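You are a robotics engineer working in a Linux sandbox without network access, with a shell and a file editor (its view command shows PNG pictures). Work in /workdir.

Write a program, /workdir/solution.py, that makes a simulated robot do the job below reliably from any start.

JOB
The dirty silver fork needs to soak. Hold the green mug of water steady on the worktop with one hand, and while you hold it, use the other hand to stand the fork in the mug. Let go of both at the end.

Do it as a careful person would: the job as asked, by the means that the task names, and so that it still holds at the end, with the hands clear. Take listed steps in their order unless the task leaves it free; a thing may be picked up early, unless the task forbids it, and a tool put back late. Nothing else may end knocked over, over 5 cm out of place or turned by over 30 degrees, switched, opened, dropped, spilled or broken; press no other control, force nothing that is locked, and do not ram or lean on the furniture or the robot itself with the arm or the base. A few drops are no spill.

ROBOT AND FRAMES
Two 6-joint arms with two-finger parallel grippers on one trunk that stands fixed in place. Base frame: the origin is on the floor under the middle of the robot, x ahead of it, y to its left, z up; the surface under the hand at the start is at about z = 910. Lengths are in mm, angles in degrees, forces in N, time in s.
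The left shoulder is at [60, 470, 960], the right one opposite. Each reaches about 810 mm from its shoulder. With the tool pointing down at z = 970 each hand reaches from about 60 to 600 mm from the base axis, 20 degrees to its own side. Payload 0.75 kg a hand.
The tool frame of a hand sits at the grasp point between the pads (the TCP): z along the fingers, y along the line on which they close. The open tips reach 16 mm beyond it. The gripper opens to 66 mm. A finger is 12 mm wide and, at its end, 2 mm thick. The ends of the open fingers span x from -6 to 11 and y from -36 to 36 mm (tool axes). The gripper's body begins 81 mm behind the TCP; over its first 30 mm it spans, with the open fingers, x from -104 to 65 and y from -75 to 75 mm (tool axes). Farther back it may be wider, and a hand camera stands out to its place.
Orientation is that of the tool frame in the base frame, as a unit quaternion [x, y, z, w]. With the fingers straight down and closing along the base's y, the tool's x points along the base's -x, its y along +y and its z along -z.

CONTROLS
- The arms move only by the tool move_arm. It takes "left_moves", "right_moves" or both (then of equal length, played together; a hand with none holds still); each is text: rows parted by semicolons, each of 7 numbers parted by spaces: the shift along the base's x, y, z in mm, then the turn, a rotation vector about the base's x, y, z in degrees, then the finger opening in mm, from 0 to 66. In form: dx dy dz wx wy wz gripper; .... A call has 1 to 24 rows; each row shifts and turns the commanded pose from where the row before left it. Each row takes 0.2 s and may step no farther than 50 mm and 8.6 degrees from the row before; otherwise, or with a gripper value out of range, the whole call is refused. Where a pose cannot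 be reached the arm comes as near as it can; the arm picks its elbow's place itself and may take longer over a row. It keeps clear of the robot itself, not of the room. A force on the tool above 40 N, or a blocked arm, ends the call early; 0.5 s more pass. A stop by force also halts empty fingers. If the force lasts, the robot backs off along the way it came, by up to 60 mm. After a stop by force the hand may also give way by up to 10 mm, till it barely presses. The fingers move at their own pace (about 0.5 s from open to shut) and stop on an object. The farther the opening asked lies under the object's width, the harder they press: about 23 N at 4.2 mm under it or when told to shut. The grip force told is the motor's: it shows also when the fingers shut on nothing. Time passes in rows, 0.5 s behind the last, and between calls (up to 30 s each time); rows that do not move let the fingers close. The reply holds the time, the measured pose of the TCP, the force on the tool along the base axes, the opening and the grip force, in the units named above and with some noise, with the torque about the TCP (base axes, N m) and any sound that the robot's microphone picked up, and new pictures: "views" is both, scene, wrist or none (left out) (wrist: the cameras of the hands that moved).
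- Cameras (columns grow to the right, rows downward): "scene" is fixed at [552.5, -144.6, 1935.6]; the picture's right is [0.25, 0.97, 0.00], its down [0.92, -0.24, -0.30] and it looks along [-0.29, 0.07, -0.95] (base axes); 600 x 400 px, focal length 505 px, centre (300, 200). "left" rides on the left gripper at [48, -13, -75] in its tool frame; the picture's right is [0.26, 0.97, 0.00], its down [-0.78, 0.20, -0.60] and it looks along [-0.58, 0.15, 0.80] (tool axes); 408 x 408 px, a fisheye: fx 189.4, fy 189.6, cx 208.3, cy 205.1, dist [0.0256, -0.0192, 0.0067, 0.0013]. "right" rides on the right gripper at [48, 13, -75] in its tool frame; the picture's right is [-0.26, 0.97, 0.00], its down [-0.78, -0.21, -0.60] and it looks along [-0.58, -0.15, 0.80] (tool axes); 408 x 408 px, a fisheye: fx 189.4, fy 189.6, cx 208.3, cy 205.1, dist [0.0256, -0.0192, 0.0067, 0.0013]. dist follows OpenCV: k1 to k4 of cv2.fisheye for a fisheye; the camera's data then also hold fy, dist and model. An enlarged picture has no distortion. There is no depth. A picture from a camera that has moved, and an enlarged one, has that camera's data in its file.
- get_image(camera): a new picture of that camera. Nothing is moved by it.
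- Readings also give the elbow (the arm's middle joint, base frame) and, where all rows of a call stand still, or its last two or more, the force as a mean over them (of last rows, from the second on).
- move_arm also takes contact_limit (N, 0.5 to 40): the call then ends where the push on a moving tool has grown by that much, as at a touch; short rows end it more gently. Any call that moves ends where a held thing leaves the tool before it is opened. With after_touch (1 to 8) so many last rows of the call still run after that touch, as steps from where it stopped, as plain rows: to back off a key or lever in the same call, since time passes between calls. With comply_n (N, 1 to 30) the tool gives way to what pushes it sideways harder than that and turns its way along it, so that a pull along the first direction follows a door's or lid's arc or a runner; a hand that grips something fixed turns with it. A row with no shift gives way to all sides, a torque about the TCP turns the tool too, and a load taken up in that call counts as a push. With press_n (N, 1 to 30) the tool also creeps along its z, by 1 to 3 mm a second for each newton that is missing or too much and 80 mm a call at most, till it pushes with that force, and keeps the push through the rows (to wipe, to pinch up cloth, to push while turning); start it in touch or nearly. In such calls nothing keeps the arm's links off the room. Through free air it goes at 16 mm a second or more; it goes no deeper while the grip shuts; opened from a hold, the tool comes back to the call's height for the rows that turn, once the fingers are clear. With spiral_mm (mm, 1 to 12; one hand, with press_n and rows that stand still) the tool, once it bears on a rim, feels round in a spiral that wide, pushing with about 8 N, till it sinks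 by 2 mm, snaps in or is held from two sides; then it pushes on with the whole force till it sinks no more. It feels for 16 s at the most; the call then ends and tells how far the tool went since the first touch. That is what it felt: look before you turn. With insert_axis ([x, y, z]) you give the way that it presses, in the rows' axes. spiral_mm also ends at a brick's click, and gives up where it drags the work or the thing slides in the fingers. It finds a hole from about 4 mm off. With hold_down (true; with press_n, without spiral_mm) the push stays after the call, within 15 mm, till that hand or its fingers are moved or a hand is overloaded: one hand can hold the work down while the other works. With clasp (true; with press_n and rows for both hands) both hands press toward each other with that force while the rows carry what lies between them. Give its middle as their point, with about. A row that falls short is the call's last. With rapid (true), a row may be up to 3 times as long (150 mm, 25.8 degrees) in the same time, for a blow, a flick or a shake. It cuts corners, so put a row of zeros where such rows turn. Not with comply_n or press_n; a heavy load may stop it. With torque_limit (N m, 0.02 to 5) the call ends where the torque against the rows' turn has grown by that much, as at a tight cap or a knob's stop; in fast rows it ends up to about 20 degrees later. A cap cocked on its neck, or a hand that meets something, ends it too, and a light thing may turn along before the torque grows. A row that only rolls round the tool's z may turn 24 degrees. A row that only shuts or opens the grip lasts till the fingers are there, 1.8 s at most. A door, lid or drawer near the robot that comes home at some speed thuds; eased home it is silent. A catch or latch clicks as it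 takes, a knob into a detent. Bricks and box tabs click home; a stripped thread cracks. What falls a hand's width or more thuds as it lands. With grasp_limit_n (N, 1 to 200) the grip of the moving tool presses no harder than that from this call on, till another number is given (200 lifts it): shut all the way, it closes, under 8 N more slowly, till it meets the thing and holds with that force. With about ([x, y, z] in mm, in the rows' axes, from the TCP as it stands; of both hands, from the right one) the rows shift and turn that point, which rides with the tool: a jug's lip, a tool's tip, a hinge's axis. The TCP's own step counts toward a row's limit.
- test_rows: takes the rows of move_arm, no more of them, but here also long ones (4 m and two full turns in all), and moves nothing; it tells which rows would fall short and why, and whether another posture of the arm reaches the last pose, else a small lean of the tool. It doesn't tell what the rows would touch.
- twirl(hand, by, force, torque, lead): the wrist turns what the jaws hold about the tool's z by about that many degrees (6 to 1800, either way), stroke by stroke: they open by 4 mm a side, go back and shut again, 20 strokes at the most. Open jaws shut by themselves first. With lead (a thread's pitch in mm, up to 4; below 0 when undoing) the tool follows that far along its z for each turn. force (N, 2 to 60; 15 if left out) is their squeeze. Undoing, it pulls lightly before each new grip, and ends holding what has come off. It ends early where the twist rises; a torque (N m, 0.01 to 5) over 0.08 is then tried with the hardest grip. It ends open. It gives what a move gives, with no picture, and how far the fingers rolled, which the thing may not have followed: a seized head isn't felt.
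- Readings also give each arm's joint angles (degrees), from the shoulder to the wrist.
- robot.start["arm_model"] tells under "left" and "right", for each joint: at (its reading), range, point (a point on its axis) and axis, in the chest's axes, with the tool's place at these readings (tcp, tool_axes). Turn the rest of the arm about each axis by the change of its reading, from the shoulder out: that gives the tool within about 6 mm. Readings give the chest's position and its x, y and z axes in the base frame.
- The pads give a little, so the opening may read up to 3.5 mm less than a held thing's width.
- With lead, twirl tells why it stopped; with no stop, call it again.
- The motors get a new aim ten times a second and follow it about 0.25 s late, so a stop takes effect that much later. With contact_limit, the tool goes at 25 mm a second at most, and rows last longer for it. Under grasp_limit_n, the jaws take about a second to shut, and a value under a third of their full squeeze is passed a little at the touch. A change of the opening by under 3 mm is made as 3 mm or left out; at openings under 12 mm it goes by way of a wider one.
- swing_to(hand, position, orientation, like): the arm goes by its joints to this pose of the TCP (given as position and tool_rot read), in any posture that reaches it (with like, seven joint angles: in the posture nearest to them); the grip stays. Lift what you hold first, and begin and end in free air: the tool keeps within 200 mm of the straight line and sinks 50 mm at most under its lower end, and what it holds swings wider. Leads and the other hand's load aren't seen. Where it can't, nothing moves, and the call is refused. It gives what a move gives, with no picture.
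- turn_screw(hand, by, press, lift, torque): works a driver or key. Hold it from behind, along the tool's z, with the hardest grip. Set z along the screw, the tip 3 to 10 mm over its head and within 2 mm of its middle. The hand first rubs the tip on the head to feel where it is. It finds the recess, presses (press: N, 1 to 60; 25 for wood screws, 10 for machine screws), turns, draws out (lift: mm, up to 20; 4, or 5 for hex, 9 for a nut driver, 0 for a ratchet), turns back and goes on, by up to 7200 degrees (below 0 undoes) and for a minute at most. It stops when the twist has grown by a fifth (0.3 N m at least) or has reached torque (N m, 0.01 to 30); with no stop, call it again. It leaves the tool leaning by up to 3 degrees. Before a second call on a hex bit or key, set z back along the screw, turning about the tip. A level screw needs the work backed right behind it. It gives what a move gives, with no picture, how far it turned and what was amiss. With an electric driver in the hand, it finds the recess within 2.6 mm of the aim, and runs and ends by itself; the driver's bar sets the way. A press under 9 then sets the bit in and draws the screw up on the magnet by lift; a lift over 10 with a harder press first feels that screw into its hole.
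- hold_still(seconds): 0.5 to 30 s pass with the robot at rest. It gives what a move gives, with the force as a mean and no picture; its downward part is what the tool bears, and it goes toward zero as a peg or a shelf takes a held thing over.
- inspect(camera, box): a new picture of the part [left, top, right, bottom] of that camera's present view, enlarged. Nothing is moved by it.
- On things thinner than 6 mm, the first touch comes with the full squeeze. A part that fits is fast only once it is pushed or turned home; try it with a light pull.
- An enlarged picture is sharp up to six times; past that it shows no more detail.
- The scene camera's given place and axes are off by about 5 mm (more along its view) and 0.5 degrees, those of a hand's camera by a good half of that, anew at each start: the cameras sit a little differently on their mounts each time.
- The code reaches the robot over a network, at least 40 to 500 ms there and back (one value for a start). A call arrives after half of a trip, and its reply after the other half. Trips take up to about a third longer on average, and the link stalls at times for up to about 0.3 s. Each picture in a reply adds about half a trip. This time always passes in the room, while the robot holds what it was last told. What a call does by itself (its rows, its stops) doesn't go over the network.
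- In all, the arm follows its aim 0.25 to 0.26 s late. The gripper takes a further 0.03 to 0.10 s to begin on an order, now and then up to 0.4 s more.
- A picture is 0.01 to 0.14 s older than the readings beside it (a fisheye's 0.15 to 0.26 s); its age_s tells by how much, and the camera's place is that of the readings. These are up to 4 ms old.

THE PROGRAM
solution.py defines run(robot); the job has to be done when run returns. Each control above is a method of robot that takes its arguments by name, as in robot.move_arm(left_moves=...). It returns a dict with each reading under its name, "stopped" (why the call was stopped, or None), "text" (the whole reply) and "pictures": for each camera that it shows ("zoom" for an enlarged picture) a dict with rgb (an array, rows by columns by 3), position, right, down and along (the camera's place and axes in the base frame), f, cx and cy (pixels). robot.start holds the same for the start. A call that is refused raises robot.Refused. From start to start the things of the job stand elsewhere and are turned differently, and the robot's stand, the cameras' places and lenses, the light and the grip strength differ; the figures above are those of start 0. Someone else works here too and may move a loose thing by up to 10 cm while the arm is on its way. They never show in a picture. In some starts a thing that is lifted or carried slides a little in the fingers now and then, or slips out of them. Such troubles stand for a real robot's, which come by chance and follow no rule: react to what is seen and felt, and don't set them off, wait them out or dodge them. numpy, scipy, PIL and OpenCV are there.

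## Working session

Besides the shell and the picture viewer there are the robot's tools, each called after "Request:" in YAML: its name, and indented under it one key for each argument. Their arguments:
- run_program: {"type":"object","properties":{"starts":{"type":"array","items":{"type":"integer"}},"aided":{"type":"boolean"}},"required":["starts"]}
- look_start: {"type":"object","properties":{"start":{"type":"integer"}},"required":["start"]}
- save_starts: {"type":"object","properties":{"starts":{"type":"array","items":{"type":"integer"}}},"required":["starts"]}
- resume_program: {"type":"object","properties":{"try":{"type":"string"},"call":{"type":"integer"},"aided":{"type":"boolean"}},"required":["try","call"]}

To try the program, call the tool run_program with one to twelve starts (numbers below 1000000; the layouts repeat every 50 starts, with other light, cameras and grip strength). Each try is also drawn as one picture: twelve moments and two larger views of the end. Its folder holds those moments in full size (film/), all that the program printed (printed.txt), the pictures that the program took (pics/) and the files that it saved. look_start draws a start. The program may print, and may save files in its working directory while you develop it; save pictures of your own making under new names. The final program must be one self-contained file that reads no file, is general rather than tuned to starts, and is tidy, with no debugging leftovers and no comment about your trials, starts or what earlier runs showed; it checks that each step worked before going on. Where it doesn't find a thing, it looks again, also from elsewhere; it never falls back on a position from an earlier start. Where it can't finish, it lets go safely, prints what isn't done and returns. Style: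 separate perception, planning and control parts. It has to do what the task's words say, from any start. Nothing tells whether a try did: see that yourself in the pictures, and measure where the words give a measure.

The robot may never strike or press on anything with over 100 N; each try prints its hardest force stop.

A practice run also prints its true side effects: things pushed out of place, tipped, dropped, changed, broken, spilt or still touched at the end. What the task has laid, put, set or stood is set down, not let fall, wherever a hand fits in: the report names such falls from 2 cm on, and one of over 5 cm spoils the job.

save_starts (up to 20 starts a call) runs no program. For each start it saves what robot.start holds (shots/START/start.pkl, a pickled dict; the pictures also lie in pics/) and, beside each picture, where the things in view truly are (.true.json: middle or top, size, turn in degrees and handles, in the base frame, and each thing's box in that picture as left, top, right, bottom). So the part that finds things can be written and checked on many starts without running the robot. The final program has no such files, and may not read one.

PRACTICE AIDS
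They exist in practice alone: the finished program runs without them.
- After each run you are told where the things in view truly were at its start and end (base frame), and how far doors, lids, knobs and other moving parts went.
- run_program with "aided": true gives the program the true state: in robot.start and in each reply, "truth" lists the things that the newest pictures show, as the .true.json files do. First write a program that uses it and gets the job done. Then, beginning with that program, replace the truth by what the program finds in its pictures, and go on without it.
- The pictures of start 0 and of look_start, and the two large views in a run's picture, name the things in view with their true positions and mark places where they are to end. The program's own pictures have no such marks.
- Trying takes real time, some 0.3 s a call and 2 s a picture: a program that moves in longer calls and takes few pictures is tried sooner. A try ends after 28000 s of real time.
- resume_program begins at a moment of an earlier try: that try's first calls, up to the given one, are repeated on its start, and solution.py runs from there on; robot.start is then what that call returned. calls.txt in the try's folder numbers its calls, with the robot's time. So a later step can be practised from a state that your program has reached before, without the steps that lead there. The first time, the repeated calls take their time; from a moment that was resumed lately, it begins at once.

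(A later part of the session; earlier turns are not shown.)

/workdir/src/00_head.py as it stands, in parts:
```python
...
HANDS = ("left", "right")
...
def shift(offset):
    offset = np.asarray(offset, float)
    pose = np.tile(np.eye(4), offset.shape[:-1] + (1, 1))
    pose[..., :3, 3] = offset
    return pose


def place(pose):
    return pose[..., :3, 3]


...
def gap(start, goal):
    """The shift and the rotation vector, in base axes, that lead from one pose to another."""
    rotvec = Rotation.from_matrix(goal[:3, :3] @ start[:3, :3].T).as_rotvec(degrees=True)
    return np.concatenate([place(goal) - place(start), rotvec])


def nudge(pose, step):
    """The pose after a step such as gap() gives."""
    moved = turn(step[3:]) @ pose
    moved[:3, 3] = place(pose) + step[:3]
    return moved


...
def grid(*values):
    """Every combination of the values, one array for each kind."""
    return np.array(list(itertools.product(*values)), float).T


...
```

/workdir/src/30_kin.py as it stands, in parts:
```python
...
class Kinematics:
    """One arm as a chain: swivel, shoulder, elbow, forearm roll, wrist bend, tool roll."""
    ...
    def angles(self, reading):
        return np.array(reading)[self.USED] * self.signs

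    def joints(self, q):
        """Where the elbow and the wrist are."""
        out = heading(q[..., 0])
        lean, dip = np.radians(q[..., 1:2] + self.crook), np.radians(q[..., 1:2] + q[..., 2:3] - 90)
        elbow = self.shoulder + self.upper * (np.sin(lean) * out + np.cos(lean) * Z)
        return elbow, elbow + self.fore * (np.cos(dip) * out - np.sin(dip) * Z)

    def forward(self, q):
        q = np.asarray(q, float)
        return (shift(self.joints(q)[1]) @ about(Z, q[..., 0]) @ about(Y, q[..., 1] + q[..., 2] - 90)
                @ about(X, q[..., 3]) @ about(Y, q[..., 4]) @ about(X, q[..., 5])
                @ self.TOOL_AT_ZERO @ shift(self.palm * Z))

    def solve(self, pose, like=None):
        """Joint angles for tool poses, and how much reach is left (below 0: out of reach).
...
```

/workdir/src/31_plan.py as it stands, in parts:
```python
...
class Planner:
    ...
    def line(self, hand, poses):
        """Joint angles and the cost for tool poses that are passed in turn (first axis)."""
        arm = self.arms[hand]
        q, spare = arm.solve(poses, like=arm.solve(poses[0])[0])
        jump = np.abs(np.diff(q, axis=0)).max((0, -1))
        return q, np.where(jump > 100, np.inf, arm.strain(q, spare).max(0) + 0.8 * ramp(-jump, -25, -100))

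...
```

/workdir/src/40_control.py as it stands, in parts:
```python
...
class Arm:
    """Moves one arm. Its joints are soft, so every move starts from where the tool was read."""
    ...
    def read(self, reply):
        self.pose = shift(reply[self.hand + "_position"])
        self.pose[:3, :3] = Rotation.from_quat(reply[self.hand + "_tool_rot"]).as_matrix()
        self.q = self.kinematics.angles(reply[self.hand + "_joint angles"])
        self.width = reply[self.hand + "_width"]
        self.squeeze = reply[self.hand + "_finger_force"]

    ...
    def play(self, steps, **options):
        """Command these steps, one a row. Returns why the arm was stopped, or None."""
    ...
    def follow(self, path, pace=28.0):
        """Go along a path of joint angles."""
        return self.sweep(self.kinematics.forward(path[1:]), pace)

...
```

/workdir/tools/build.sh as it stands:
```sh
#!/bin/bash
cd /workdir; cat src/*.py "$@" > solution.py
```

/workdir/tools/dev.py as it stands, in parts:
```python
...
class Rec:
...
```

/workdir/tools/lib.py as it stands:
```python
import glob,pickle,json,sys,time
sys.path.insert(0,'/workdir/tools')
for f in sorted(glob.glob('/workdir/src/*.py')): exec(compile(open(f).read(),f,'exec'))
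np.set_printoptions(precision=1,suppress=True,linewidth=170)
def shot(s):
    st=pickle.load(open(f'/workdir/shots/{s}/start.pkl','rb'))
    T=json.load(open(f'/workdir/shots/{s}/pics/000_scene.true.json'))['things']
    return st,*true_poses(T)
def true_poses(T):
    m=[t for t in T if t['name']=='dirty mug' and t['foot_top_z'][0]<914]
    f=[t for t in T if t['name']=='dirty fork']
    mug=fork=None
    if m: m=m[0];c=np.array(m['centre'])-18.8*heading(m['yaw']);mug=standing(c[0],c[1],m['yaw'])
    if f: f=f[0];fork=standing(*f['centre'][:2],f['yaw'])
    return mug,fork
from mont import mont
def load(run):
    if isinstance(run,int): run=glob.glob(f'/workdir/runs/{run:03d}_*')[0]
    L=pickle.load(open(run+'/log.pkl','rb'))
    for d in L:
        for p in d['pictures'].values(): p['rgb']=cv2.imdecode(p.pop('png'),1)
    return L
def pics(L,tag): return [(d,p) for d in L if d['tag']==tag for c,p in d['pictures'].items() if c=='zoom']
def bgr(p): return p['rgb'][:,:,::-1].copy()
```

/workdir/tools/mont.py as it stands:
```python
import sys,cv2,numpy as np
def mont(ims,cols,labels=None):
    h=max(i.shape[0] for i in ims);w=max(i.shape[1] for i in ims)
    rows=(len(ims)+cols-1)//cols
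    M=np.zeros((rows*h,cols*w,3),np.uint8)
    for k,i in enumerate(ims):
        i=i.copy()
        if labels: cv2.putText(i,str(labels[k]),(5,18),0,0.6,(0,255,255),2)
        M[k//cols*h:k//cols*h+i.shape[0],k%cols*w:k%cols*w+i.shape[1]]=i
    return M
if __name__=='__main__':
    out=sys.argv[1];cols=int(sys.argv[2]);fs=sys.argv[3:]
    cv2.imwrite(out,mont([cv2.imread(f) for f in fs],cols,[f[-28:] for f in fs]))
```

View /workdir/runs/008_start0/film.png

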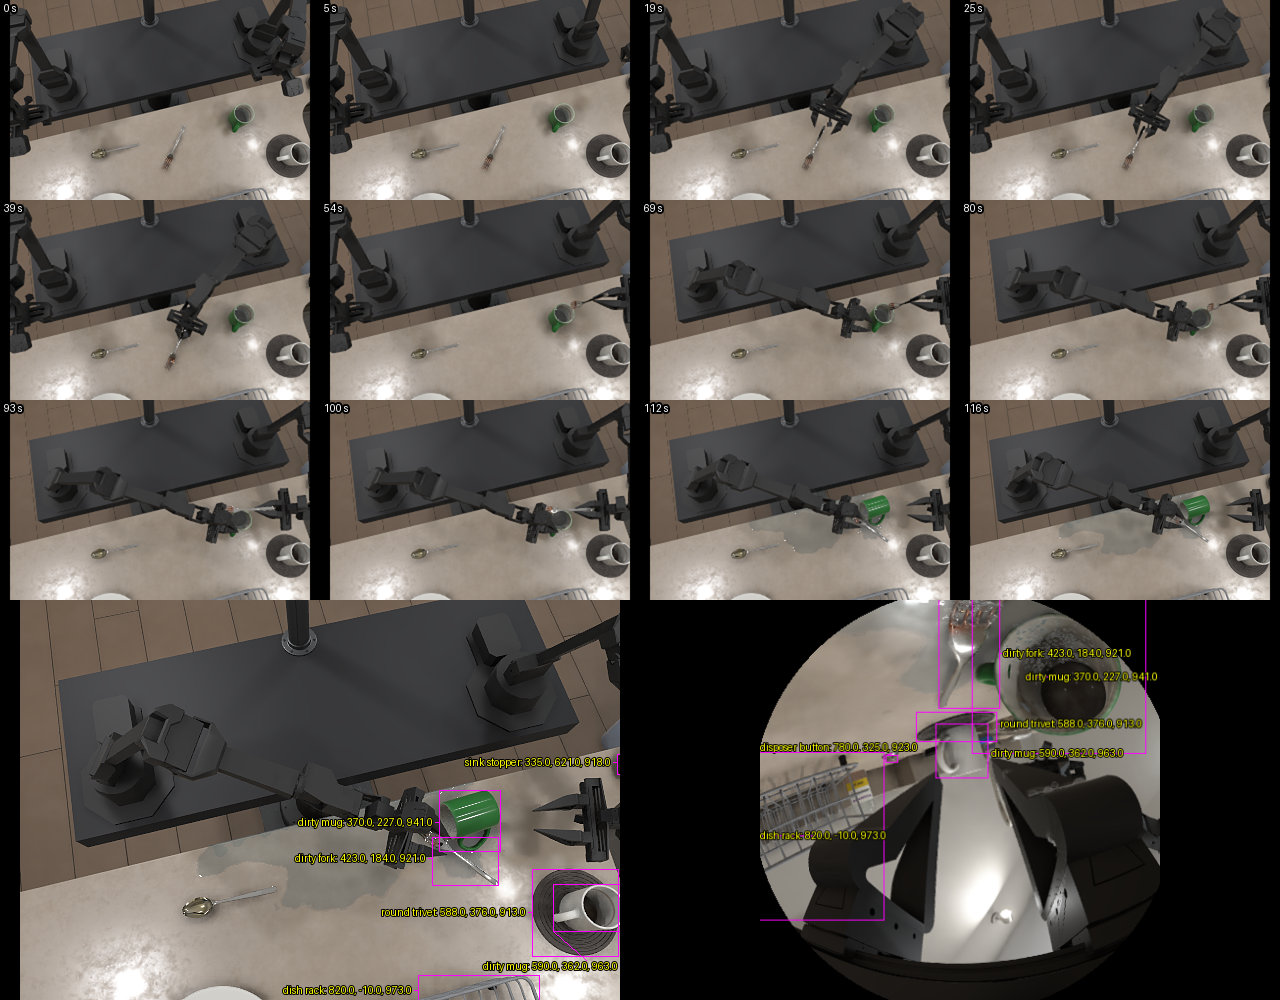

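```bash
cd /workdir && cat > /tmp/v.py <<'E'
exec(open('/workdir/tools/lib.py').read())
run=sys.argv[1];tags=sys.argv[2].split(',')
L=load('/workdir/runs/'+run)
ims=[];lab=[]
for i,d in enumerate(L):
    if (d['tag'] in tags or tags==['all']) and 'zoom' in d['pictures']:
        im=bgr(d['pictures']['zoom']);ims.append(cv2.resize(im,None,fx=400/im.shape[0],fy=400/im.shape[0]) if im.shape[1]<500 else im[:,100:500]);lab.append(f"{i} {d['tag']}")
cv2.imwrite('/workdir/view/v.png',mont(ims,int(sys.argv[3]) if len(sys.argv)>3 else 4,lab))
E
cp /tmp/v.py tools/v.py; python3 tools/v.py 008_start0 all 4; head -12 runs/008_start1/printed.txt | cut -c1-250
```

```text
plan 2.3 right ['lay', 0.0, 120.0, 0.0, 180.0, 0.1, 1.9] (([506.0, -28.0, 921.0], -141.0, 0, [910.0, 932.0]), (array([386.5, 124.3]), -170))
touch True [ 2.   3.  -2.2  0.7 -1.1  0.2] [-1.7, -2.8, 5.8]
closed 6.1 32.4 [ 2.4  2.9 -2.5  0.9 -1.   0.2] [4.6, 5.1, 9.8] (([503.0, -24.0, 921.0], -140.0, 0, [910.0, 932.0]), (array([386.5, 124.3]), -170))
lifted 6.1 (([500.0, -27.0, 950.0], -141.0, 1, [938.0, 962.0]), (array([386.5, 124.3]), -170))
STOP stopped in row 7 (right hand): the held thing left the tool; the commanded pose is now the measured one
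posture off [ 49.3  27.2  65.5 -16.1  64.2  42.5] [ 53.2  19.8  85.1 -30.6  78.7 100.3]
laid True [ 1.3  0.6  4.7 -0.  -0.4 -0.2] 0.0 (([516.0, -48.0, 921.0], -159.0, 0, [910.0, 932.0]), (array([386.5, 124.3]), -170))
(([516.0, -48.0, 921.0], -159.0, 0, [910.0, 932.0]), (array([386.5, 124.3]), -170)) [ 410. -180.  910.] 140.0
plan 2.2 right ['lay', 0.0, 120.0, 0.0, 180.0, 0.1, 1.9] (([516.0, -48.0, 921.0], -159.0, 0, [910.0, 932.0]), (array([386.5, 124.3]), -170))
touch True [ 1.8  1.3 -0.3  1.  -1.7  0.2] [4.1, 7.3, 10.2]
closed 6.1 32.0 [ 2.2  2.3 -1.   1.2 -1.8  0.2] [-3.7, -3.8, 5.6] (([515.0, -42.0, 921.0], -158.0, 0, [910.0, 932.0]), (array([386.5, 124.3]), -170))
lifted 6.1 (([512.0, -43.0, 947.0], -158.0, 1, [934.0, 960.0]), (array([386.5, 124.3]), -170))
```

View /workdir/view/v.png

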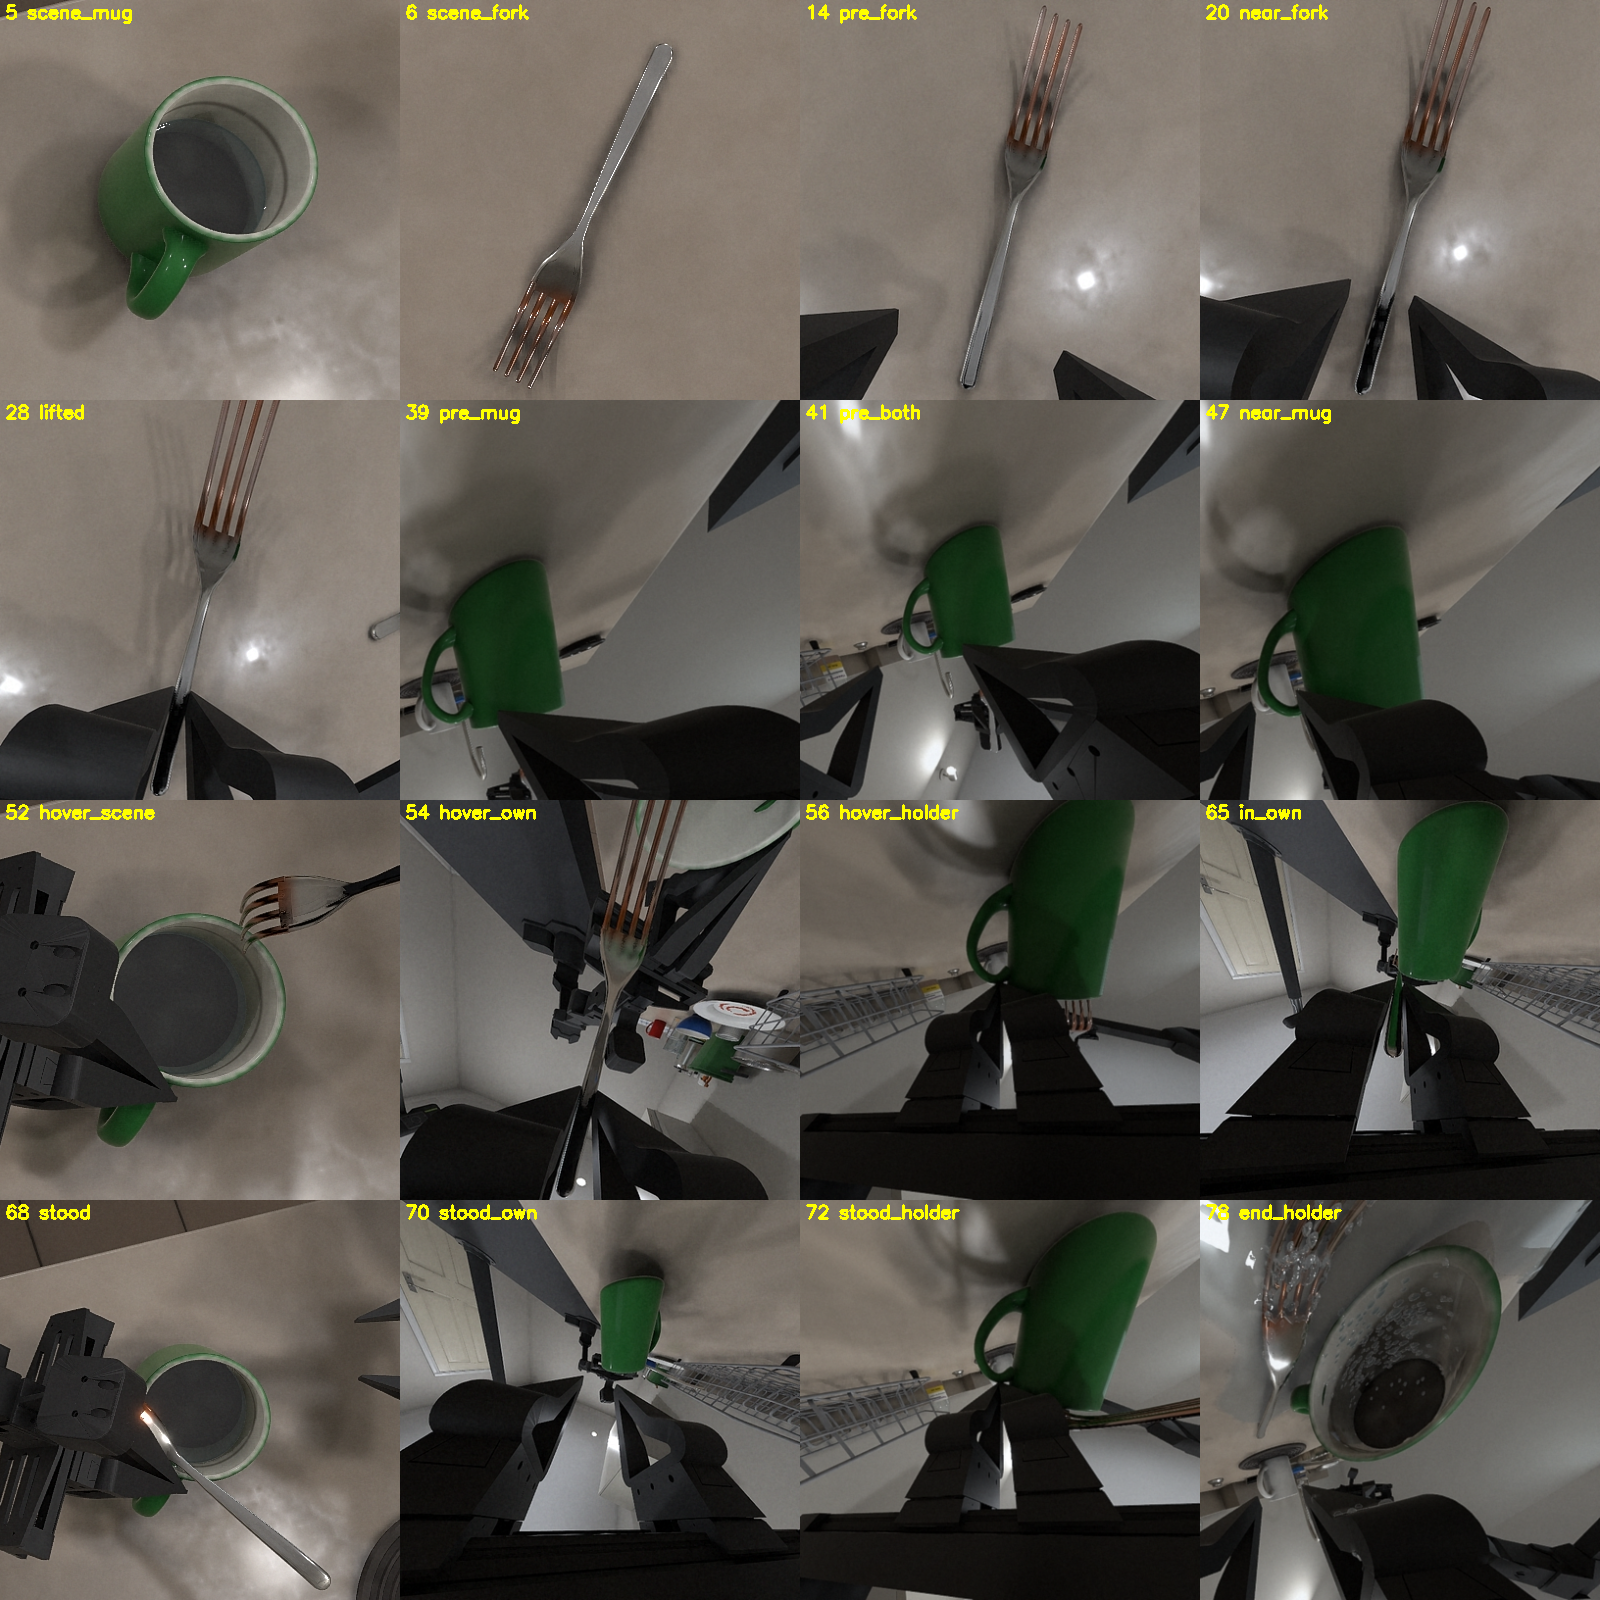

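```bash
cd /workdir && cat > /tmp/j.py <<'E'
exec(open('/workdir/tools/lib.py').read())
L=load('/workdir/runs/008_start0');st=L[0];K={h:Kinematics(h,st) for h in HANDS}
n=[d for d in L if d['call']=='note'][0];goal=n['mug']@n['fin']['hold'];print(place(goal),goal[:3,2],goal[:3,0])
for i,d in enumerate(L):
    if d['call']=='move_arm' and 'right_moves' in d['kw'] and i>30:
        rows=np.array([[float(v) for v in r.split()] for r in d['kw']['right_moves'].split(';')])
        P=shift(d['right_position']);P[:3,:3]=Rotation.from_quat(d['right_tool_rot']).as_matrix()
        print(i,d['tag'],'cmd',rows.sum(0)[:6],'err',gap(goal,P),'q',K['right'].angles(d['right_joint angles']),d['right_force'],[k for k in d if 'reach' in k or 'short' in k])
print(K['right'].solve(goal),K['right'].low,K['right'].high)
E
python3 /tmp/j.py
```

```text
[447.4 180.3 968.8] [ 0.5  0.8 -0.4] [-0.2 -0.4 -0.9]
34  cmd [ 172.4  529.1 -132.5   24.2  -49.7   52.4] err [  15.8 -125.3   42.5   -6.4    4.5   -6.9] q [52.6 30.5 72.2 -0.9 21.2  1.1] [-10.3, -15.0, -1.5] []
35  cmd [-47.2  71.3 -21.1   6.   -4.    6.8] err [-32.3 -54.1  19.   -0.4   0.4  -0.2] q [59.3 37.  69.8 -2.   9.7  2.3] [-9.1, -16.7, 0.9] []
36  cmd [ 1.9  3.4  8.   0.3 -0.3  0.2] err [-31.2 -49.7  27.8   0.5  -0.1   0.3] q [59.3 37.3 68.1 -0.1 10.3  0.2] [-11.0, -17.1, -0.6] []
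42 approach cmd [ 18.3  28.1 -15.6  -0.5   0.1  -0.3] err [-12.2 -19.2  10.6  -0.    0.1  -0.2] q [59.4 46.9 53.6 -1.7 15.7  1.9] [-12.1, -21.1, -1.5] []
43 approach cmd [-0.6 -2.   1.4  0.  -0.1  0.2] err [-12.9 -20.    6.6  -0.6   0.2  -0.1] q [59.4 46.9 53.9 -1.5 15.8  1.6] [7.8, 11.0, 3.7] []
44 approach cmd [-0.1 -2.5  9.   0.9 -0.4  0.1] err [-14.8 -20.9  -1.1  -0.9   0.3   0.7] q [59.3 46.9 55.3  0.6 14.7 -0.9] [12.7, 21.7, -0.6] []
45 approach cmd [ 3.  -1.1 21.3  1.4 -0.4 -1.1] err [-12.1 -23.9   9.4  -0.3   0.5  -0.7] q [59.2 46.  55.2 -2.6 15.4  3.1] [0.1, 0.8, -7.6] []
48  cmd [12.1 23.9 -9.4  0.3 -0.5  0.7] err [ 0.4 -1.  33.   2.4 -1.5 -0.2] q [59.3 52.1 41.1 -1.4 20.   1.3] [-16.5, -27.9, -2.4] []
49  cmd [ -0.3   0.8 -28.1  -2.    1.3   0.2] err [ 1.1  0.4 30.6  2.7 -1.  -0.1] q [59.2 52.7 40.5 -0.1 20.   0.6] [-3.1, -5.5, 9.0] []
50  cmd [ -0.9  -0.3 -26.1  -2.3   0.9   0.1] err [ 5.3 -1.4 29.6  2.8 -1.3 -0.5] q [58.8 52.8 40.5 -0.4 19.6  0.7] [-3.7, -8.1, 16.7] []
51 hold cmd [0. 0. 0. 0. 0. 0.] err [ 7.4 -2.3 23.1  2.1 -1.6 -0.6] q [58.8 53.4 40.3 -1.2 19.8  1. ] [-8.8, -19.0, 11.8] []
73  cmd [0. 0. 0. 0. 0. 0.] err [ 9.4 -4.9 -3.4 -0.1 -0.2 -0.6] q [58.5 54.9 41.  -0.6 20.1  0.3] [-2.1, -9.9, 6.6] []
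74  cmd [-39.5 -45.2  31.8   0.1   0.2   0.6] err [-37.8 -45.7 -12.8  -3.6   1.8   0.4] q [60.2 40.6 67.6 -3.4 11.9  3.4] [13.0, 22.5, -1.6] []
75  cmd [ 6.6 -3.7 35.1  3.  -1.5 -0.4] err [-35.6 -47.   19.1  -0.8   0.4   0.7] q [59.8 38.  67.7 -0.6 11.4  0.5] [2.1, 6.6, -6.2] []
76  cmd [ 4.7 -2.6  7.9  0.7 -0.3 -0.6] err [-31.5 -49.5  25.   -0.2   0.5  -0.2] q [59.5 37.6 67.6 -2.4 11.3  2.9] [1.7, 1.7, -6.8] []
(array([59.3, 54.5, 41.1, -0.7, 20.3,  0.8]), np.float64(20.537262762500973)) [-175. -104.    2. -175. -105. -175.] [175.  70. 178. 175. 126. 175.]
```

```bash
cd /workdir && cat > /tmp/id.py <<'E'
exec(open('/workdir/tools/lib.py').read())
import matplotlib; matplotlib.use('Agg'); import matplotlib.pyplot as plt
def jac(K,q):
    P=K.forward(q);return np.stack([gap(P,K.forward(q+0.01*e))/0.01 for e in np.eye(6)],1)
def posed(d,h):
    P=shift(d[h+'_position']);P[:3,:3]=Rotation.from_quat(d[h+'_tool_rot']).as_matrix();return P
rows=[]
for r in ['006_start3','007_start3','008_start0','008_start1','008_start3']:
    L=load('/workdir/runs/'+r);st=L[0]
    for h in HANDS:
        K=Kinematics(h,st);aim=posed(st,h);valid=True;qprev=K.angles(st[h+'_joint angles']);seg=0
        for i,d in enumerate(L):
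            if d['call']!='move_arm' or h+'_moves' not in d['kw']: continue
            for s in d['kw'][h+'_moves'].split(';'): aim=nudge(aim,np.array([float(v) for v in s.split()[:6]]))
            P=posed(d,h);q=K.angles(d[h+'_joint angles'])
            if 'press_n' in d['kw']: valid=False
            if d['stopped']: aim=P;valid=False;seg+=1
            J=jac(K,q);w=np.r_[d[h+'_force'],d[h+'_ft_torque']]
            tau=-(J[:3].T@w[:3]*0.0573+J[3:].T@w[3:])
            e=K.solve(aim,like=q)[0]-K.solve(P,like=q)[0]
            el,wr=K.joints(q);reach=np.linalg.norm((wr-K.shoulder)[:2])
            if valid: rows.append((r,h,i,q,q-qprev,e,tau,reach))
            qprev=q
fig,ax=plt.subplots(2,6,figsize=(22,9))
for r in sorted(set((x[0],x[1]) for x in rows)):
    R=[x for x in rows if (x[0],x[1])==r]
    for j in range(6):
        ax[0,j].plot([x[5][j] for x in R],[x[6][j] for x in R],'.',label=str(r))
        M=[x for x in R if abs(x[4][j])>0.5]
        ax[1,j].scatter([x[7] for x in M],[x[6][j] for x in M],c=['r' if x[4][j]>0 else 'b' for x in M],s=12)
for a in ax.ravel(): a.grid()
ax[0,0].legend(fontsize=6);plt.tight_layout();plt.savefig('/workdir/view/id.png',dpi=75)
E
python3 /tmp/id.py
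```

```text
Traceback (most recent call last):
  File "/tmp/id.py", line 2, in <module>
    import matplotlib; matplotlib.use('Agg'); import matplotlib.pyplot as plt
    ^^^^^^^^^^^^^^^^^
ModuleNotFoundError: No module named 'matplotlib'
```

View /workdir/view/id.png

```text
The path /workdir/view/id.png does not exist. Please provide a valid path.
```

```bash
cd /workdir && cat > tools/plot.py <<'E'
import cv2,numpy as np
def scatter(x,y,c=None,title='',size=(330,330)):
    x=np.asarray(x,float);y=np.asarray(y,float);W,H=size;im=np.full((H,W,3),255,np.uint8)
    if not len(x): return im
    def rng(v):
        lo,hi=v.min(),v.max();p=(hi-lo)*0.06+1e-6;lo-=p;hi+=p
        st=10**np.floor(np.log10((hi-lo)/2.5));st*=[m for m in(1,2,5,10) if (hi-lo)/(st*m)<8][0];return lo,hi,st
    x0,x1,xs=rng(x);y0,y1,ys=rng(y);fx=lambda v:int((v-x0)/(x1-x0)*W);fy=lambda v:int((y1-v)/(y1-y0)*H)
    for v in np.arange(np.ceil(x0/xs)*xs,x1,xs): cv2.line(im,(fx(v),0),(fx(v),H),(120,)*3 if abs(v)<1e-9 else (215,)*3);cv2.putText(im,f'{v:.3g}',(fx(v)+1,H-3),0,0.35,(0,0,0))
    for v in np.arange(np.ceil(y0/ys)*ys,y1,ys): cv2.line(im,(0,fy(v)),(W,fy(v)),(120,)*3 if abs(v)<1e-9 else (215,)*3);cv2.putText(im,f'{v:.3g}',(1,fy(v)-2),0,0.35,(0,0,0))
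    pal=[(255,0,0),(0,0,255),(0,160,0),(200,0,200),(0,160,220),(160,160,0),(0,0,0),(120,120,120),(0,255,0),(255,160,160)]
    for k in range(len(x)): cv2.circle(im,(fx(x[k]),fy(y[k])),2,pal[int(c[k])%10 if c is not None else 0],-1)
    cv2.putText(im,title,(40,14),0,0.45,(0,0,200));cv2.rectangle(im,(0,0),(W-1,H-1),(0,0,0));return im
E
python3 - <<'E'
s=open('/tmp/id.py').read()
s=s.replace("import matplotlib; matplotlib.use('Agg'); import matplotlib.pyplot as plt","from plot import scatter")
s=s[:s.index('fig,ax')]+'''
keys=sorted(set((x[0],x[1]) for x in rows));ims=[]
for j in range(6): ims.append(scatter([x[5][j] for x in rows],[x[6][j] for x in rows],[keys.index((x[0],x[1])) for x in rows],f'tau vs err j{j}'))
for j in range(6):
    M=[x for x in rows if abs(x[4][j])>0.5];ims.append(scatter([x[7] for x in M],[x[6][j] for x in M],[x[4][j]>0 for x in M],f'tau vs reach j{j}'))
cv2.imwrite('/workdir/view/id.png',mont(ims,3))
'''
open('/tmp/id.py','w').write(s)
E
python3 /tmp/id.py
```

```text
(no output)
```

View /workdir/view/id.png

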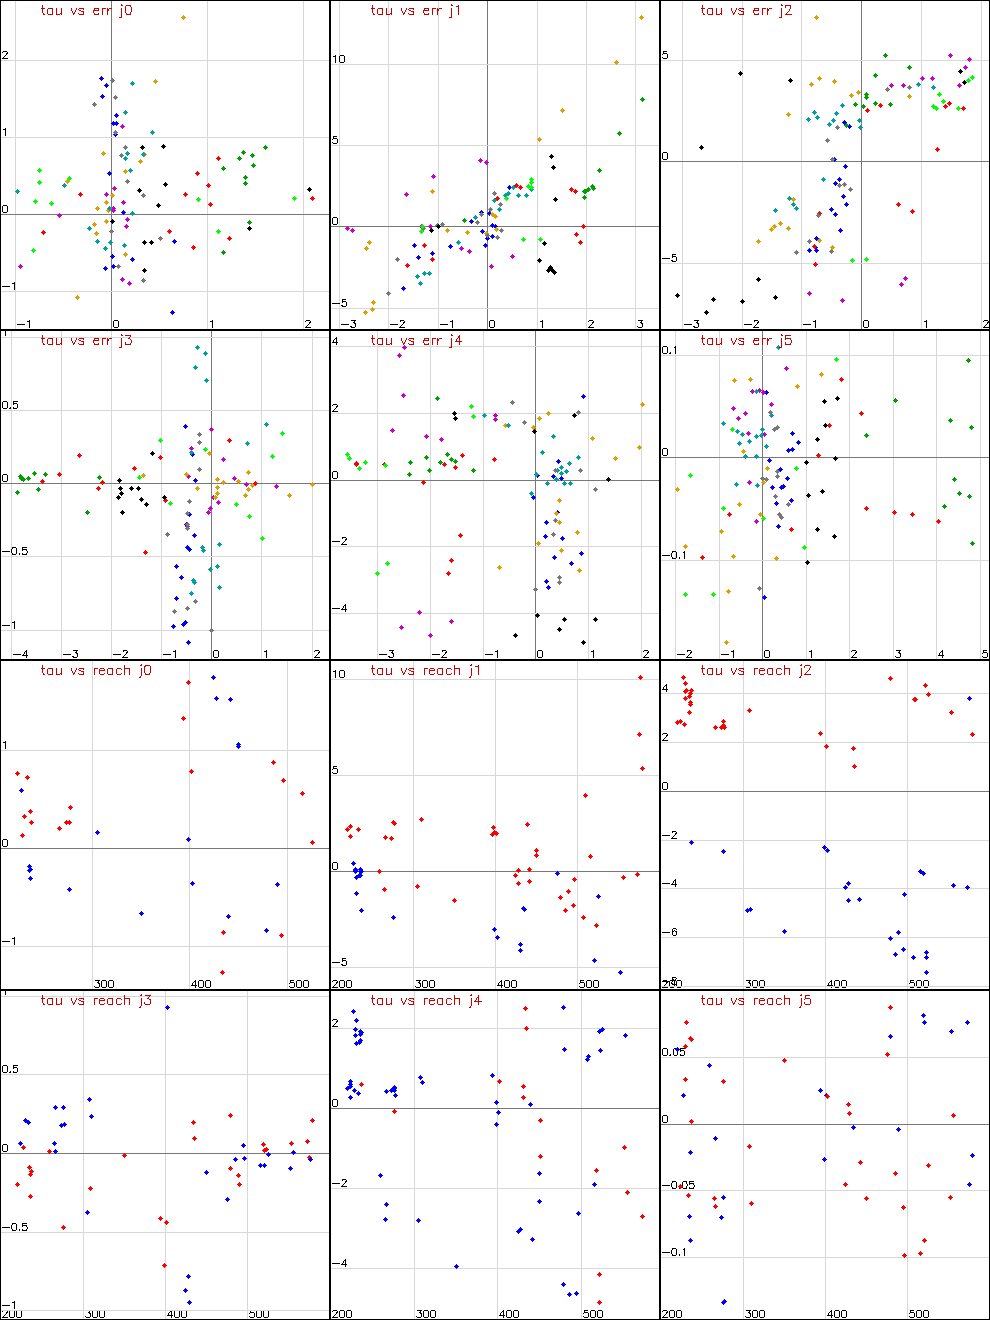

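```bash
cd /workdir && cat > tools/exp_slack.py <<'E'
def run(robot):
    R=Rec(robot);P=Planner(R.start);A={h:Arm(R,P.arms[h]) for h in HANDS};R.arms=A;out=[]
    for h in HANDS:
        a=A[h];K=a.kinematics;sg=-1 if h=='left' else 1
        for q in ([10,-20,100,10,70,10],[25,0,90,20,50,20],[30,15,75,-40,45,-60],[30,30,60,10,25,30],[30,42,42,10,25,30],[30,32,45,60,50,30]):
            q=np.array(q,float);q[0]*=sg
            a.follow(np.linspace(a.q,q,20))
            base=K.solve(a.pose,like=a.q)[0];cmd=base.copy();seq=[]
            for step in (5,-5,5,-5,-.4,-.4,.8,.8,.8,.8,.8,.8):
                d=step*np.array([1,1,-1,1,1,1.]);path=K.forward(np.linspace(cmd,cmd+d,4 if abs(step)>1 else 2));cmd=cmd+d
                q0=K.solve(a.pose,like=a.q)[0];a.play([gap(x,y) for x,y in zip(path,path[1:])]);seq.append((d,K.solve(a.pose,like=a.q)[0]-q0))
            out.append((h,base,seq,place(a.pose)))
        a.follow(np.linspace(a.q,[0,-20,95,0,105,0],20))
    pickle.dump(out,open('slack.pkl','wb'))
E
tools/build.sh tools/dev.py tools/exp_slack.py
```

```text
(no output)
```

Request:
run_program:
  starts: [0,1,2]
  aided: true

```text
start 0: the program ran to its end; ended at 231 s after 162 calls; force stops 1, the hardest at 40 N; side effects: none; picture: runs/009_start0/film.png
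truly, at the start (base frame, mm): dirty mug middle [410.0, 220.0, 957.0], turned -43.0 degrees; dirty fork middle [447.0, -51.0, 921.0], turned -40.0 degrees; dirty spoon middle [400.0, -283.0, 919.0], turned -90.0 degrees; dirty mug middle [590.0, 362.0, 963.0], turned -90.0 degrees; round trivet middle [588.0, 376.0, 913.0], turned -90.0 degrees; dishwasher program dial middle [290.0, 179.0, 777.0], turned to 0.0 degrees (shut 0.0, open 240.0); cereal bowl middle [635.0, -575.0, 944.0], turned -90.0 degrees; sink stopper middle [335.0, 621.0, 918.0], turned -105.0 degrees; top drawer middle [512.0, -462.0, 779.0], slid to 0.0 (shut 0.0, open 475.0); cucumber end middle [651.0, -575.0, 924.0], turned -90.0 degrees; dirty tumbler middle [590.0, -715.0, 956.0], turned -90.0 degrees
truly, at the end (base frame, mm): dirty mug middle [410.0, 220.0, 957.0], turned -43.0 degrees; dirty fork middle [447.0, -51.0, 921.0], turned -40.0 degrees; sink stopper middle [335.0, 621.0, 918.0], turned -105.0 degrees; dirty spoon middle [400.0, -283.0, 919.0], turned -90.0 degrees; dirty mug middle [590.0, 362.0, 963.0], turned -90.0 degrees; round trivet middle [588.0, 376.0, 913.0], turned -90.0 degrees; cereal bowl middle [635.0, -575.0, 944.0], turned -90.0 degrees; top drawer middle [512.0, -462.0, 779.0], slid to 0.0 (shut 0.0, open 475.0); cucumber end middle [651.0, -575.0, 924.0], turned -90.0 degrees; dirty tumbler middle [590.0, -715.0, 956.0], turned -90.0 degrees; dirty dinner plate middle [675.0, -356.0, 922.0], turned -90.0 degrees
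truly, parts that move: dishwasher program dial turns from 0 (shut) to 240 (open) degrees: 0 at the start, 0 to 0 on the way, 0 at the end; top drawer slides from 0 (shut) to 475 (open) mm: 0 at the start, 0 to 0 on the way, 0 at the end; disposer button slides from 0 (shut) to 6 (open) mm: -0 at the start, -0 to -0 on the way, -0 at the end; soap pump slides from 0 (shut) to 14 (open) mm: -0 at the start, -0 to -0 on the way, -0 at the end; soap pump collar turns from 0 (shut) to 70 (open) degrees: 0 at the start, 0 to 0 on the way, 0 at the end

start 1: the program ran to its end; ended at 243 s after 162 calls; force stops 2, the hardest at 40 N; side effects: none; picture: runs/009_start1/film.png
truly, at the start (base frame, mm): dirty mug middle [368.0, 121.0, 957.0], turned -170.0 degrees; dirty fork middle [506.0, -28.0, 921.0], turned -141.0 degrees; mug coffee top [386.0, 124.0, 917.0], turned -170.0 degrees; dirty spoon middle [350.0, -298.0, 919.0], turned -90.0 degrees; dirty mug middle [540.0, 362.0, 963.0], turned -90.0 degrees; dishwasher program dial middle [240.0, 179.0, 777.0], turned to 0.0 degrees (shut 0.0, open 240.0); round trivet middle [538.0, 376.0, 913.0], turned -90.0 degrees
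truly, at the end (base frame, mm): dirty mug middle [368.0, 121.0, 957.0], turned -170.0 degrees; dirty fork middle [506.0, -28.0, 921.0], turned -141.0 degrees; mug coffee top [386.0, 124.0, 917.0], turned -170.0 degrees; dirty spoon middle [350.0, -298.0, 919.0], turned -90.0 degrees; sink stopper middle [285.0, 621.0, 918.0], turned -105.0 degrees; dirty mug middle [540.0, 362.0, 963.0], turned -90.0 degrees; round trivet middle [538.0, 376.0, 913.0], turned -90.0 degrees; cereal bowl middle [585.0, -575.0, 944.0], turned -90.0 degrees; cucumber end middle [601.0, -575.0, 924.0], turned -90.0 degrees; top drawer middle [462.0, -462.0, 779.0], slid to 0.0 (shut 0.0, open 475.0); dirty tumbler middle [540.0, -715.0, 956.0], turned -90.0 degrees; dirty dinner plate middle [625.0, -355.0, 922.0], turned -90.0 degrees
truly, parts that move: dishwasher program dial turns from 0 (shut) to 240 (open) degrees: 0 at the start, 0 to 0 on the way, 0 at the end; disposer button slides from 0 (shut) to 6 (open) mm: -0 at the start, -0 to -0 on the way, -0 at the end; tap spout turns from -50 (shut) to 50 (open) degrees: 50 at the start, 50 to 50 on the way, 50 at the end; top drawer slides from 0 (shut) to 475 (open) mm: 0 at the start, 0 to 0 on the way, 0 at the end

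start 2: the program ran to its end; ended at 212 s after 162 calls; force stops 1, the hardest at 40 N; side effects: none; picture: runs/009_start2/film.png
truly, at the start (base frame, mm): dirty mug middle [582.0, 194.0, 957.0], turned -90.0 degrees; dirty fork middle [455.0, 37.0, 921.0], turned 173.0 degrees; mug coffee top [582.0, 212.0, 917.0], turned -90.0 degrees; dirty spoon middle [400.0, -243.0, 919.0], turned -90.0 degrees; dirty mug middle [590.0, 362.0, 963.0], turned -90.0 degrees; round trivet middle [588.0, 376.0, 913.0], turned -90.0 degrees; dishwasher program dial middle [290.0, 179.0, 777.0], turned to 0.0 degrees (shut 0.0, open 240.0); carrot end middle [623.0, -559.0, 924.0], turned -90.0 degrees; sink stopper middle [335.0, 621.0, 918.0], turned -105.0 degrees; cereal bowl middle [635.0, -575.0, 944.0], turned -90.0 degrees; carrot end middle [621.0, -590.0, 924.0], turned -90.0 degrees; top drawer middle [512.0, -462.0, 779.0], slid to 0.0 (shut 0.0, open 475.0); cucumber end middle [651.0, -575.0, 924.0], turned -90.0 degrees; dirty tumbler middle [590.0, -715.0, 956.0], turned -90.0 degrees
truly, at the end (base frame, mm): dirty mug middle [582.0, 194.0, 957.0], turned -90.0 degrees; dirty fork middle [455.0, 37.0, 921.0], turned 173.0 degrees; mug coffee top [582.0, 212.0, 917.0], turned -90.0 degrees; sink stopper middle [335.0, 621.0, 918.0], turned -105.0 degrees; dirty spoon middle [400.0, -243.0, 919.0], turned -90.0 degrees; dirty mug middle [590.0, 362.0, 963.0], turned -90.0 degrees; round trivet middle [588.0, 376.0, 913.0], turned -90.0 degrees; carrot end middle [623.0, -559.0, 924.0], turned -90.0 degrees; cereal bowl middle [635.0, -575.0, 944.0], turned -90.0 degrees; carrot end middle [621.0, -590.0, 924.0], turned -90.0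 degrees; top drawer middle [512.0, -462.0, 779.0], slid to 0.0 (shut 0.0, open 475.0); cucumber end middle [651.0, -575.0, 924.0], turned -90.0 degrees; dirty tumbler middle [590.0, -715.0, 956.0], turned -90.0 degrees; dirty dinner plate middle [675.0, -355.0, 922.0], turned -90.0 degrees
truly, parts that move: dishwasher program dial turns from 0 (shut) to 240 (open) degrees: 0 at the start, 0 to 0 on the way, 0 at the end; top drawer slides from 0 (shut) to 475 (open) mm: 0 at the start, 0 to 0 on the way, 0 at the end; disposer button slides from 0 (shut) to 6 (open) mm: -0 at the start, -0 to -0 on the way, -0 at the end; soap pump slides from 0 (shut) to 14 (open) mm: -0 at the start, -0 to -0 on the way, -0 at the end; soap pump collar turns from 0 (shut) to 70 (open) degrees: 0 at the start, 0 to 0 on the way, 0 at the end
```

```bash
cd /workdir && cat > /tmp/s.py <<'E'
exec(open('/workdir/tools/lib.py').read())
np.set_printoptions(precision=2)
for s in (0,1,2):
    out=pickle.load(open(f'/workdir/runs/009_start{s}/slack.pkl','rb'))
    for h,base,seq,p in out:
        lost=np.mean([(d-m)*np.sign(d) for d,m in seq[1:4]],0)
        print(s,h[0],base.round(0),int(np.hypot(p[0]-60,abs(p[1])*0+p[1]-(470 if h=='left' else -470))),'lost',lost,'sh',np.array([m[1] for d,m in seq[4:]]).round(1), 'el',np.array([m[2] for d,m in seq[4:]]).round(1))
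E
python3 /tmp/s.py; grep -n -i "stop" runs/009_start1/calls.txt | head -5 | cut -c1-300
```

```text
0 l [ -9. -19.  99.   9.  71.  11.] 355 lost [0.33 1.67 1.34 0.51 1.19 0.17] sh [-0.5 -0.2 -0.   0.   0.8  0.5  1.   0.7] el [ 0.5  0.2  0.  -0.2 -1.  -0.6 -0.9 -0.5]
0 l [-25.   1.  89.  20.  51.  20.] 502 lost [0.28 2.1  0.97 0.75 0.65 0.02] sh [-0.1 -0.6  0.  -0.   0.3  0.7  0.8  0.7] el [ 0.1  0.8 -0.1 -0.6 -0.7 -0.6 -0.5 -1. ]
0 l [-30.  16.  73. -37.  48. -63.] 589 lost [ 0.08  1.95  0.93  1.14  0.57 -0.27] sh [-0.5 -0.3 -0.1  0.   0.   0.8  0.7  0.8] el [ 0.8  0.2  0.2 -0.5 -0.6 -0.9 -0.8 -0.7]
0 l [-29.  31.  58.   5.  28.  35.] 692 lost [ 0.23  2.97  1.25  1.37  0.73 -0.2 ] sh [-0.  -0.4 -0.1 -0.   0.   0.8  0.9  0.4] el [-0.   0.   0.1 -1.2 -0.8 -0.7 -1.3 -0.1]
0 l [-30.  42.  42.  10.  26.  30.] 746 lost [ 0.82  2.   -0.32  1.38  0.11  0.14] sh [-0.2 -0.1 -0.2  0.1  0.2  0.7  0.6  1.4] el [ 0.3 -0.1  0.4 -0.9 -1.2 -0.4 -0.9 -2.1]
0 l [-29.  35.  44.  59.  49.  32.] 666 lost [-0.01  3.11  2.06  0.49  1.48  0.37] sh [-0.5 -0.4  0.  -0.  -0.2  0.   1.2  0.8] el [ 0.7  0.6 -0.1 -0.  -0.4 -0.3 -1.8 -0.7]
0 r [ 10. -19. 100.   9.  70.  10.] 358 lost [ 0.16  1.65  1.29  0.75  0.97 -0.18] sh [-0.6 -0.4 -0.   0.1  0.9  1.   0.8  0.9] el [ 0.8  0.4 -0.  -0.4 -1.  -0.7 -0.9 -1. ]
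0 r [25. -0. 91. 20. 50. 20.] 502 lost [0.2  1.91 1.09 0.69 1.15 0.16] sh [-0.5 -0.3  0.  -0.   0.5  0.9  1.   0.9] el [ 0.5  0.1 -0.1 -0.7 -0.5 -1.1 -1.  -1.1]
0 r [ 30.  16.  73. -37.  47. -63.] 589 lost [ 0.09  2.38  1.47  1.29  0.43 -0.68] sh [-0.3 -0.8 -0.1  0.   0.1  0.8  0.9  0.8] el [ 0.3  1.   0.  -1.  -0.4 -0.9 -1.  -0.6]
0 r [30. 31. 58.  7. 28. 34.] 691 lost [-0.06  2.99  1.44  1.92  0.63 -1.17] sh [-0.2 -0.5  0.   0.   0.   0.4  0.9  0.9] el [ 0.1  0.5 -0.1 -0.7 -0.4 -0.8 -1.2 -0.9]
0 r [30. 42. 42. 10. 25. 30.] 740 lost [ 0.11  3.64  2.5   1.43  1.42 -0.48] sh [-0.3 -0.5 -0.  -0.   0.2  0.1  0.5  0.8] el [ 0.2  0.8 -0.  -0.6 -1.2 -0.4 -0.2 -0.5]
0 r [30. 35. 42. 58. 50. 32.] 663 lost [-0.19  3.6   3.19  0.09  2.02  1.3 ] sh [-0.4 -0.1 -0.2  0.1 -0.1  0.1  0.3  0.9] el [ 0.3 -0.   0.6 -1.1 -0.4 -0.5  0.1 -0.7]
1 l [ -9. -19.  99.   8.  71.  11.] 355 lost [0.63 1.8  1.24 0.39 0.68 0.62] sh [-0.6 -0.4  0.1  0.   0.8  0.8  0.7  0.8] el [ 0.6  0.3  0.  -0.5 -1.  -0.6 -0.7 -0.9]
1 l [-24.   0.  90.  20.  50.  20.] 503 lost [ 0.14  2.16  0.94  0.9   0.78 -0.16] sh [-0.5 -0.6  0.   0.   0.3  1.   0.6  1. ] el [ 0.6  0.6 -0.1 -1.1 -0.8 -1.  -0.6 -1. ]
1 l [-30.  16.  73. -37.  48. -63.] 590 lost [0.39 2.41 1.03 0.71 0.58 0.36] sh [-0.6 -0.4 -0.2  0.   0.3  0.9  1.   0.6] el [ 1.1  0.2  0.2 -1.4 -0.4 -0.8 -1.3 -0.7]
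1 l [-29.  31.  58.   6.  27.  34.] 690 lost [ 0.17  2.57  1.1   1.02  0.87 -0.21] sh [-0.4 -0.6 -0.  -0.1  0.1  0.3  0.8  0.9] el [ 0.8  0.6  0.2 -0.1 -1.  -0.8 -1.  -1.1]
1 l [-30.  43.  40.  10.  27.  30.] 739 lost [0.22 3.73 2.99 0.13 1.7  0.86] sh [-0.7 -0.4 -0.   0.  -0.   0.1  1.   0.5] el [ 1.3  0.1  0.1 -0.6 -0.4 -0.7 -1.2 -0.2]
1 l [-29.  34.  44.  59.  49.  32.] 665 lost [0.33 3.14 1.85 0.17 1.14 0.7 ] sh [-0.6 -0.1 -0.1  0.1  0.1  0.4  0.8  0.3] el [ 0.8  0.1 -0.3 -1.6 -0.5 -0.2 -1.  -0. ]
1 r [  9. -19.  99.  11.  71.   9.] 355 lost [0.3  1.73 1.45 0.76 0.92 0.2 ] sh [-0.8 -0.2 -0.1  0.   0.4  1.1  0.6  1. ] el [ 0.9 -0.1  0.1 -0.1 -0.7 -1.  -0.7 -1.2]
1 r [25.  0. 90. 20. 50. 20.] 502 lost [0.4  2.21 1.38 0.43 1.2  0.64] sh [-0.4 -0.3 -0.  -0.   0.2  0.8  0.8  0.9] el [ 0.4  0.3 -0.  -0.7 -0.5 -0.9 -0.9 -0.9]
1 r [ 30.  16.  73. -37.  48. -63.] 591 lost [ 0.36  2.5   1.86  1.09  1.2  -0.23] sh [-0.3 -0.5 -0.1  0.   0.2  0.7  0.8  1.3] el [ 0.3  0.5  0.1 -0.3 -1.1 -0.8 -0.7 -1.6]
1 r [31. 31. 58.  6. 28. 34.] 691 lost [0.27 2.71 1.45 0.61 0.93 0.15] sh [-0.5 -0.1 -0.   0.  -0.   0.7  0.8  0.8] el [ 0.9  0.1 -0.1 -0.8 -0.3 -1.5 -0.8 -0.7]
1 r [30. 44. 38. 10. 28. 31.] 751 lost [ 1.98  2.36 -0.1   0.82  1.28  2.3 ] sh [-0.1 -0.  -0.1  0.3  0.3  1.2  1.   1.1] el [ 0.5  0.5  0.1 -1.6 -0.8 -2.2 -2.1 -2.3]
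1 r [33. 35. 47. 63. 48. 30.] 667 lost [0.11 3.25 2.24 0.46 1.29 0.49] sh [-0.6 -0.2 -0.  -0.   0.1  0.2  1.   0.2] el [ 0.6 -0.1 -0.1 -0.  -0.6 -0.8 -1.1 -0.2]
2 l [ -9. -19.  99.   9.  71.  11.] 355 lost [0.3  1.91 1.26 0.6  0.43 0.02] sh [-0.3 -0.5  0.1  0.1  0.8  0.6  0.8  0.7] el [ 0.4  0.4 -0.3 -0.7 -0.8 -0.6 -0.8 -0.6]
2 l [-25.   0.  90.  20.  50.  20.] 501 lost [ 0.01  2.34  1.34  1.22  0.76 -0.28] sh [-0.4 -0.5 -0.1 -0.   0.1  0.8  1.2  0.6] el [ 0.5  0.4  0.2 -0.7 -0.5 -0.6 -1.2 -0.6]
2 l [-30.  16.  73. -37.  48. -62.] 590 lost [ 0.34  2.73  1.81  1.04  0.53 -0.12] sh [-0.6 -0.  -0.  -0.  -0.1  0.7  0.3  1. ] el [ 0.6 -0.  -0.  -0.2 -0.8 -1.3  0.1 -1.1]
2 l [-29.  31.  58.   6.  28.  34.] 692 lost [-0.1   2.89  1.24  2.01  0.58 -1.48] sh [-0.2 -0.4 -0.1  0.1 -0.   0.7  0.6  0.8] el [ 0.2  0.3  0.1 -0.8 -1.3 -0.7 -0.5 -0.6]
2 l [-30.  42.  42.  11.  26.  30.] 740 lost [-0.23  3.7   2.9   1.98  1.95 -1.21] sh [-0.6 -0.6 -0.  -0.1  0.4  0.4  1.   0.8] el [ 1.   0.4 -0.6 -0.5 -1.7 -0.1 -1.1 -0.6]
2 l [-30.  34.  44.  59.  49.  32.] 664 lost [0.09 2.99 1.8  0.36 1.11 0.58] sh [-0.2 -0.3 -0.   0.1  0.   0.4  1.   0.8] el [ 0.2  0.1 -0.1 -1.4 -0.2 -0.6 -1.1 -0.8]
2 r [ 10. -19. 100.  10.  70.  10.] 357 lost [0.39 1.7  1.23 0.48 0.55 0.41] sh [-0.3 -0.7 -0.1  0.2  0.7  0.8  0.8  0.8] el [ 0.2  0.6 -0.  -0.8 -0.6 -0.7 -1.  -0.5]
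2 r [25.  0. 90. 20. 51. 20.] 503 lost [0.31 2.41 1.6  0.76 0.84 0.25] sh [-0.3 -0.6  0.   0.   0.3  0.6  0.9  1. ] el [ 0.3  0.6 -0.1 -0.6 -0.4 -0.6 -1.2 -1. ]
2 r [ 30.  16.  73. -37.  48. -63.] 590 lost [0.38 2.45 1.02 0.48 0.4  0.15] sh [-0.5 -0.4 -0.1 -0.  -0.   1.   0.8  0.7] el [ 0.6  0.3  0.2 -0.3 -1.2 -1.2 -0.8 -0.5]
2 r [31. 31. 57.  6. 28. 34.] 693 lost [ 0.34  2.92  1.73  0.74  0.87 -0.11] sh [-0.5 -0.3 -0.1  0.   0.   0.2  0.7  0.9] el [ 0.7  0.2  0.3 -0.4 -0.5 -0.9 -0.7 -0.9]
2 r [30. 43. 41. 10. 26. 30.] 743 lost [0.81 3.3  1.77 1.09 1.39 0.73] sh [-0.2 -0.2 -0.1  0.   0.   0.6  0.7  0.3] el [ 0.3  0.5  0.  -0.2 -0.8 -0.5 -1.4 -0.5]
2 r [31. 35. 46. 60. 49. 30.] 667 lost [-0.09  3.52  2.48  0.34  1.43  0.59] sh [-0.4 -1.   0.1 -0.1  0.1  0.2  0.9  0.5] el [-0.1  1.5 -0.3 -0.3 -0.3 -1.1 -0.8 -0.5]
```

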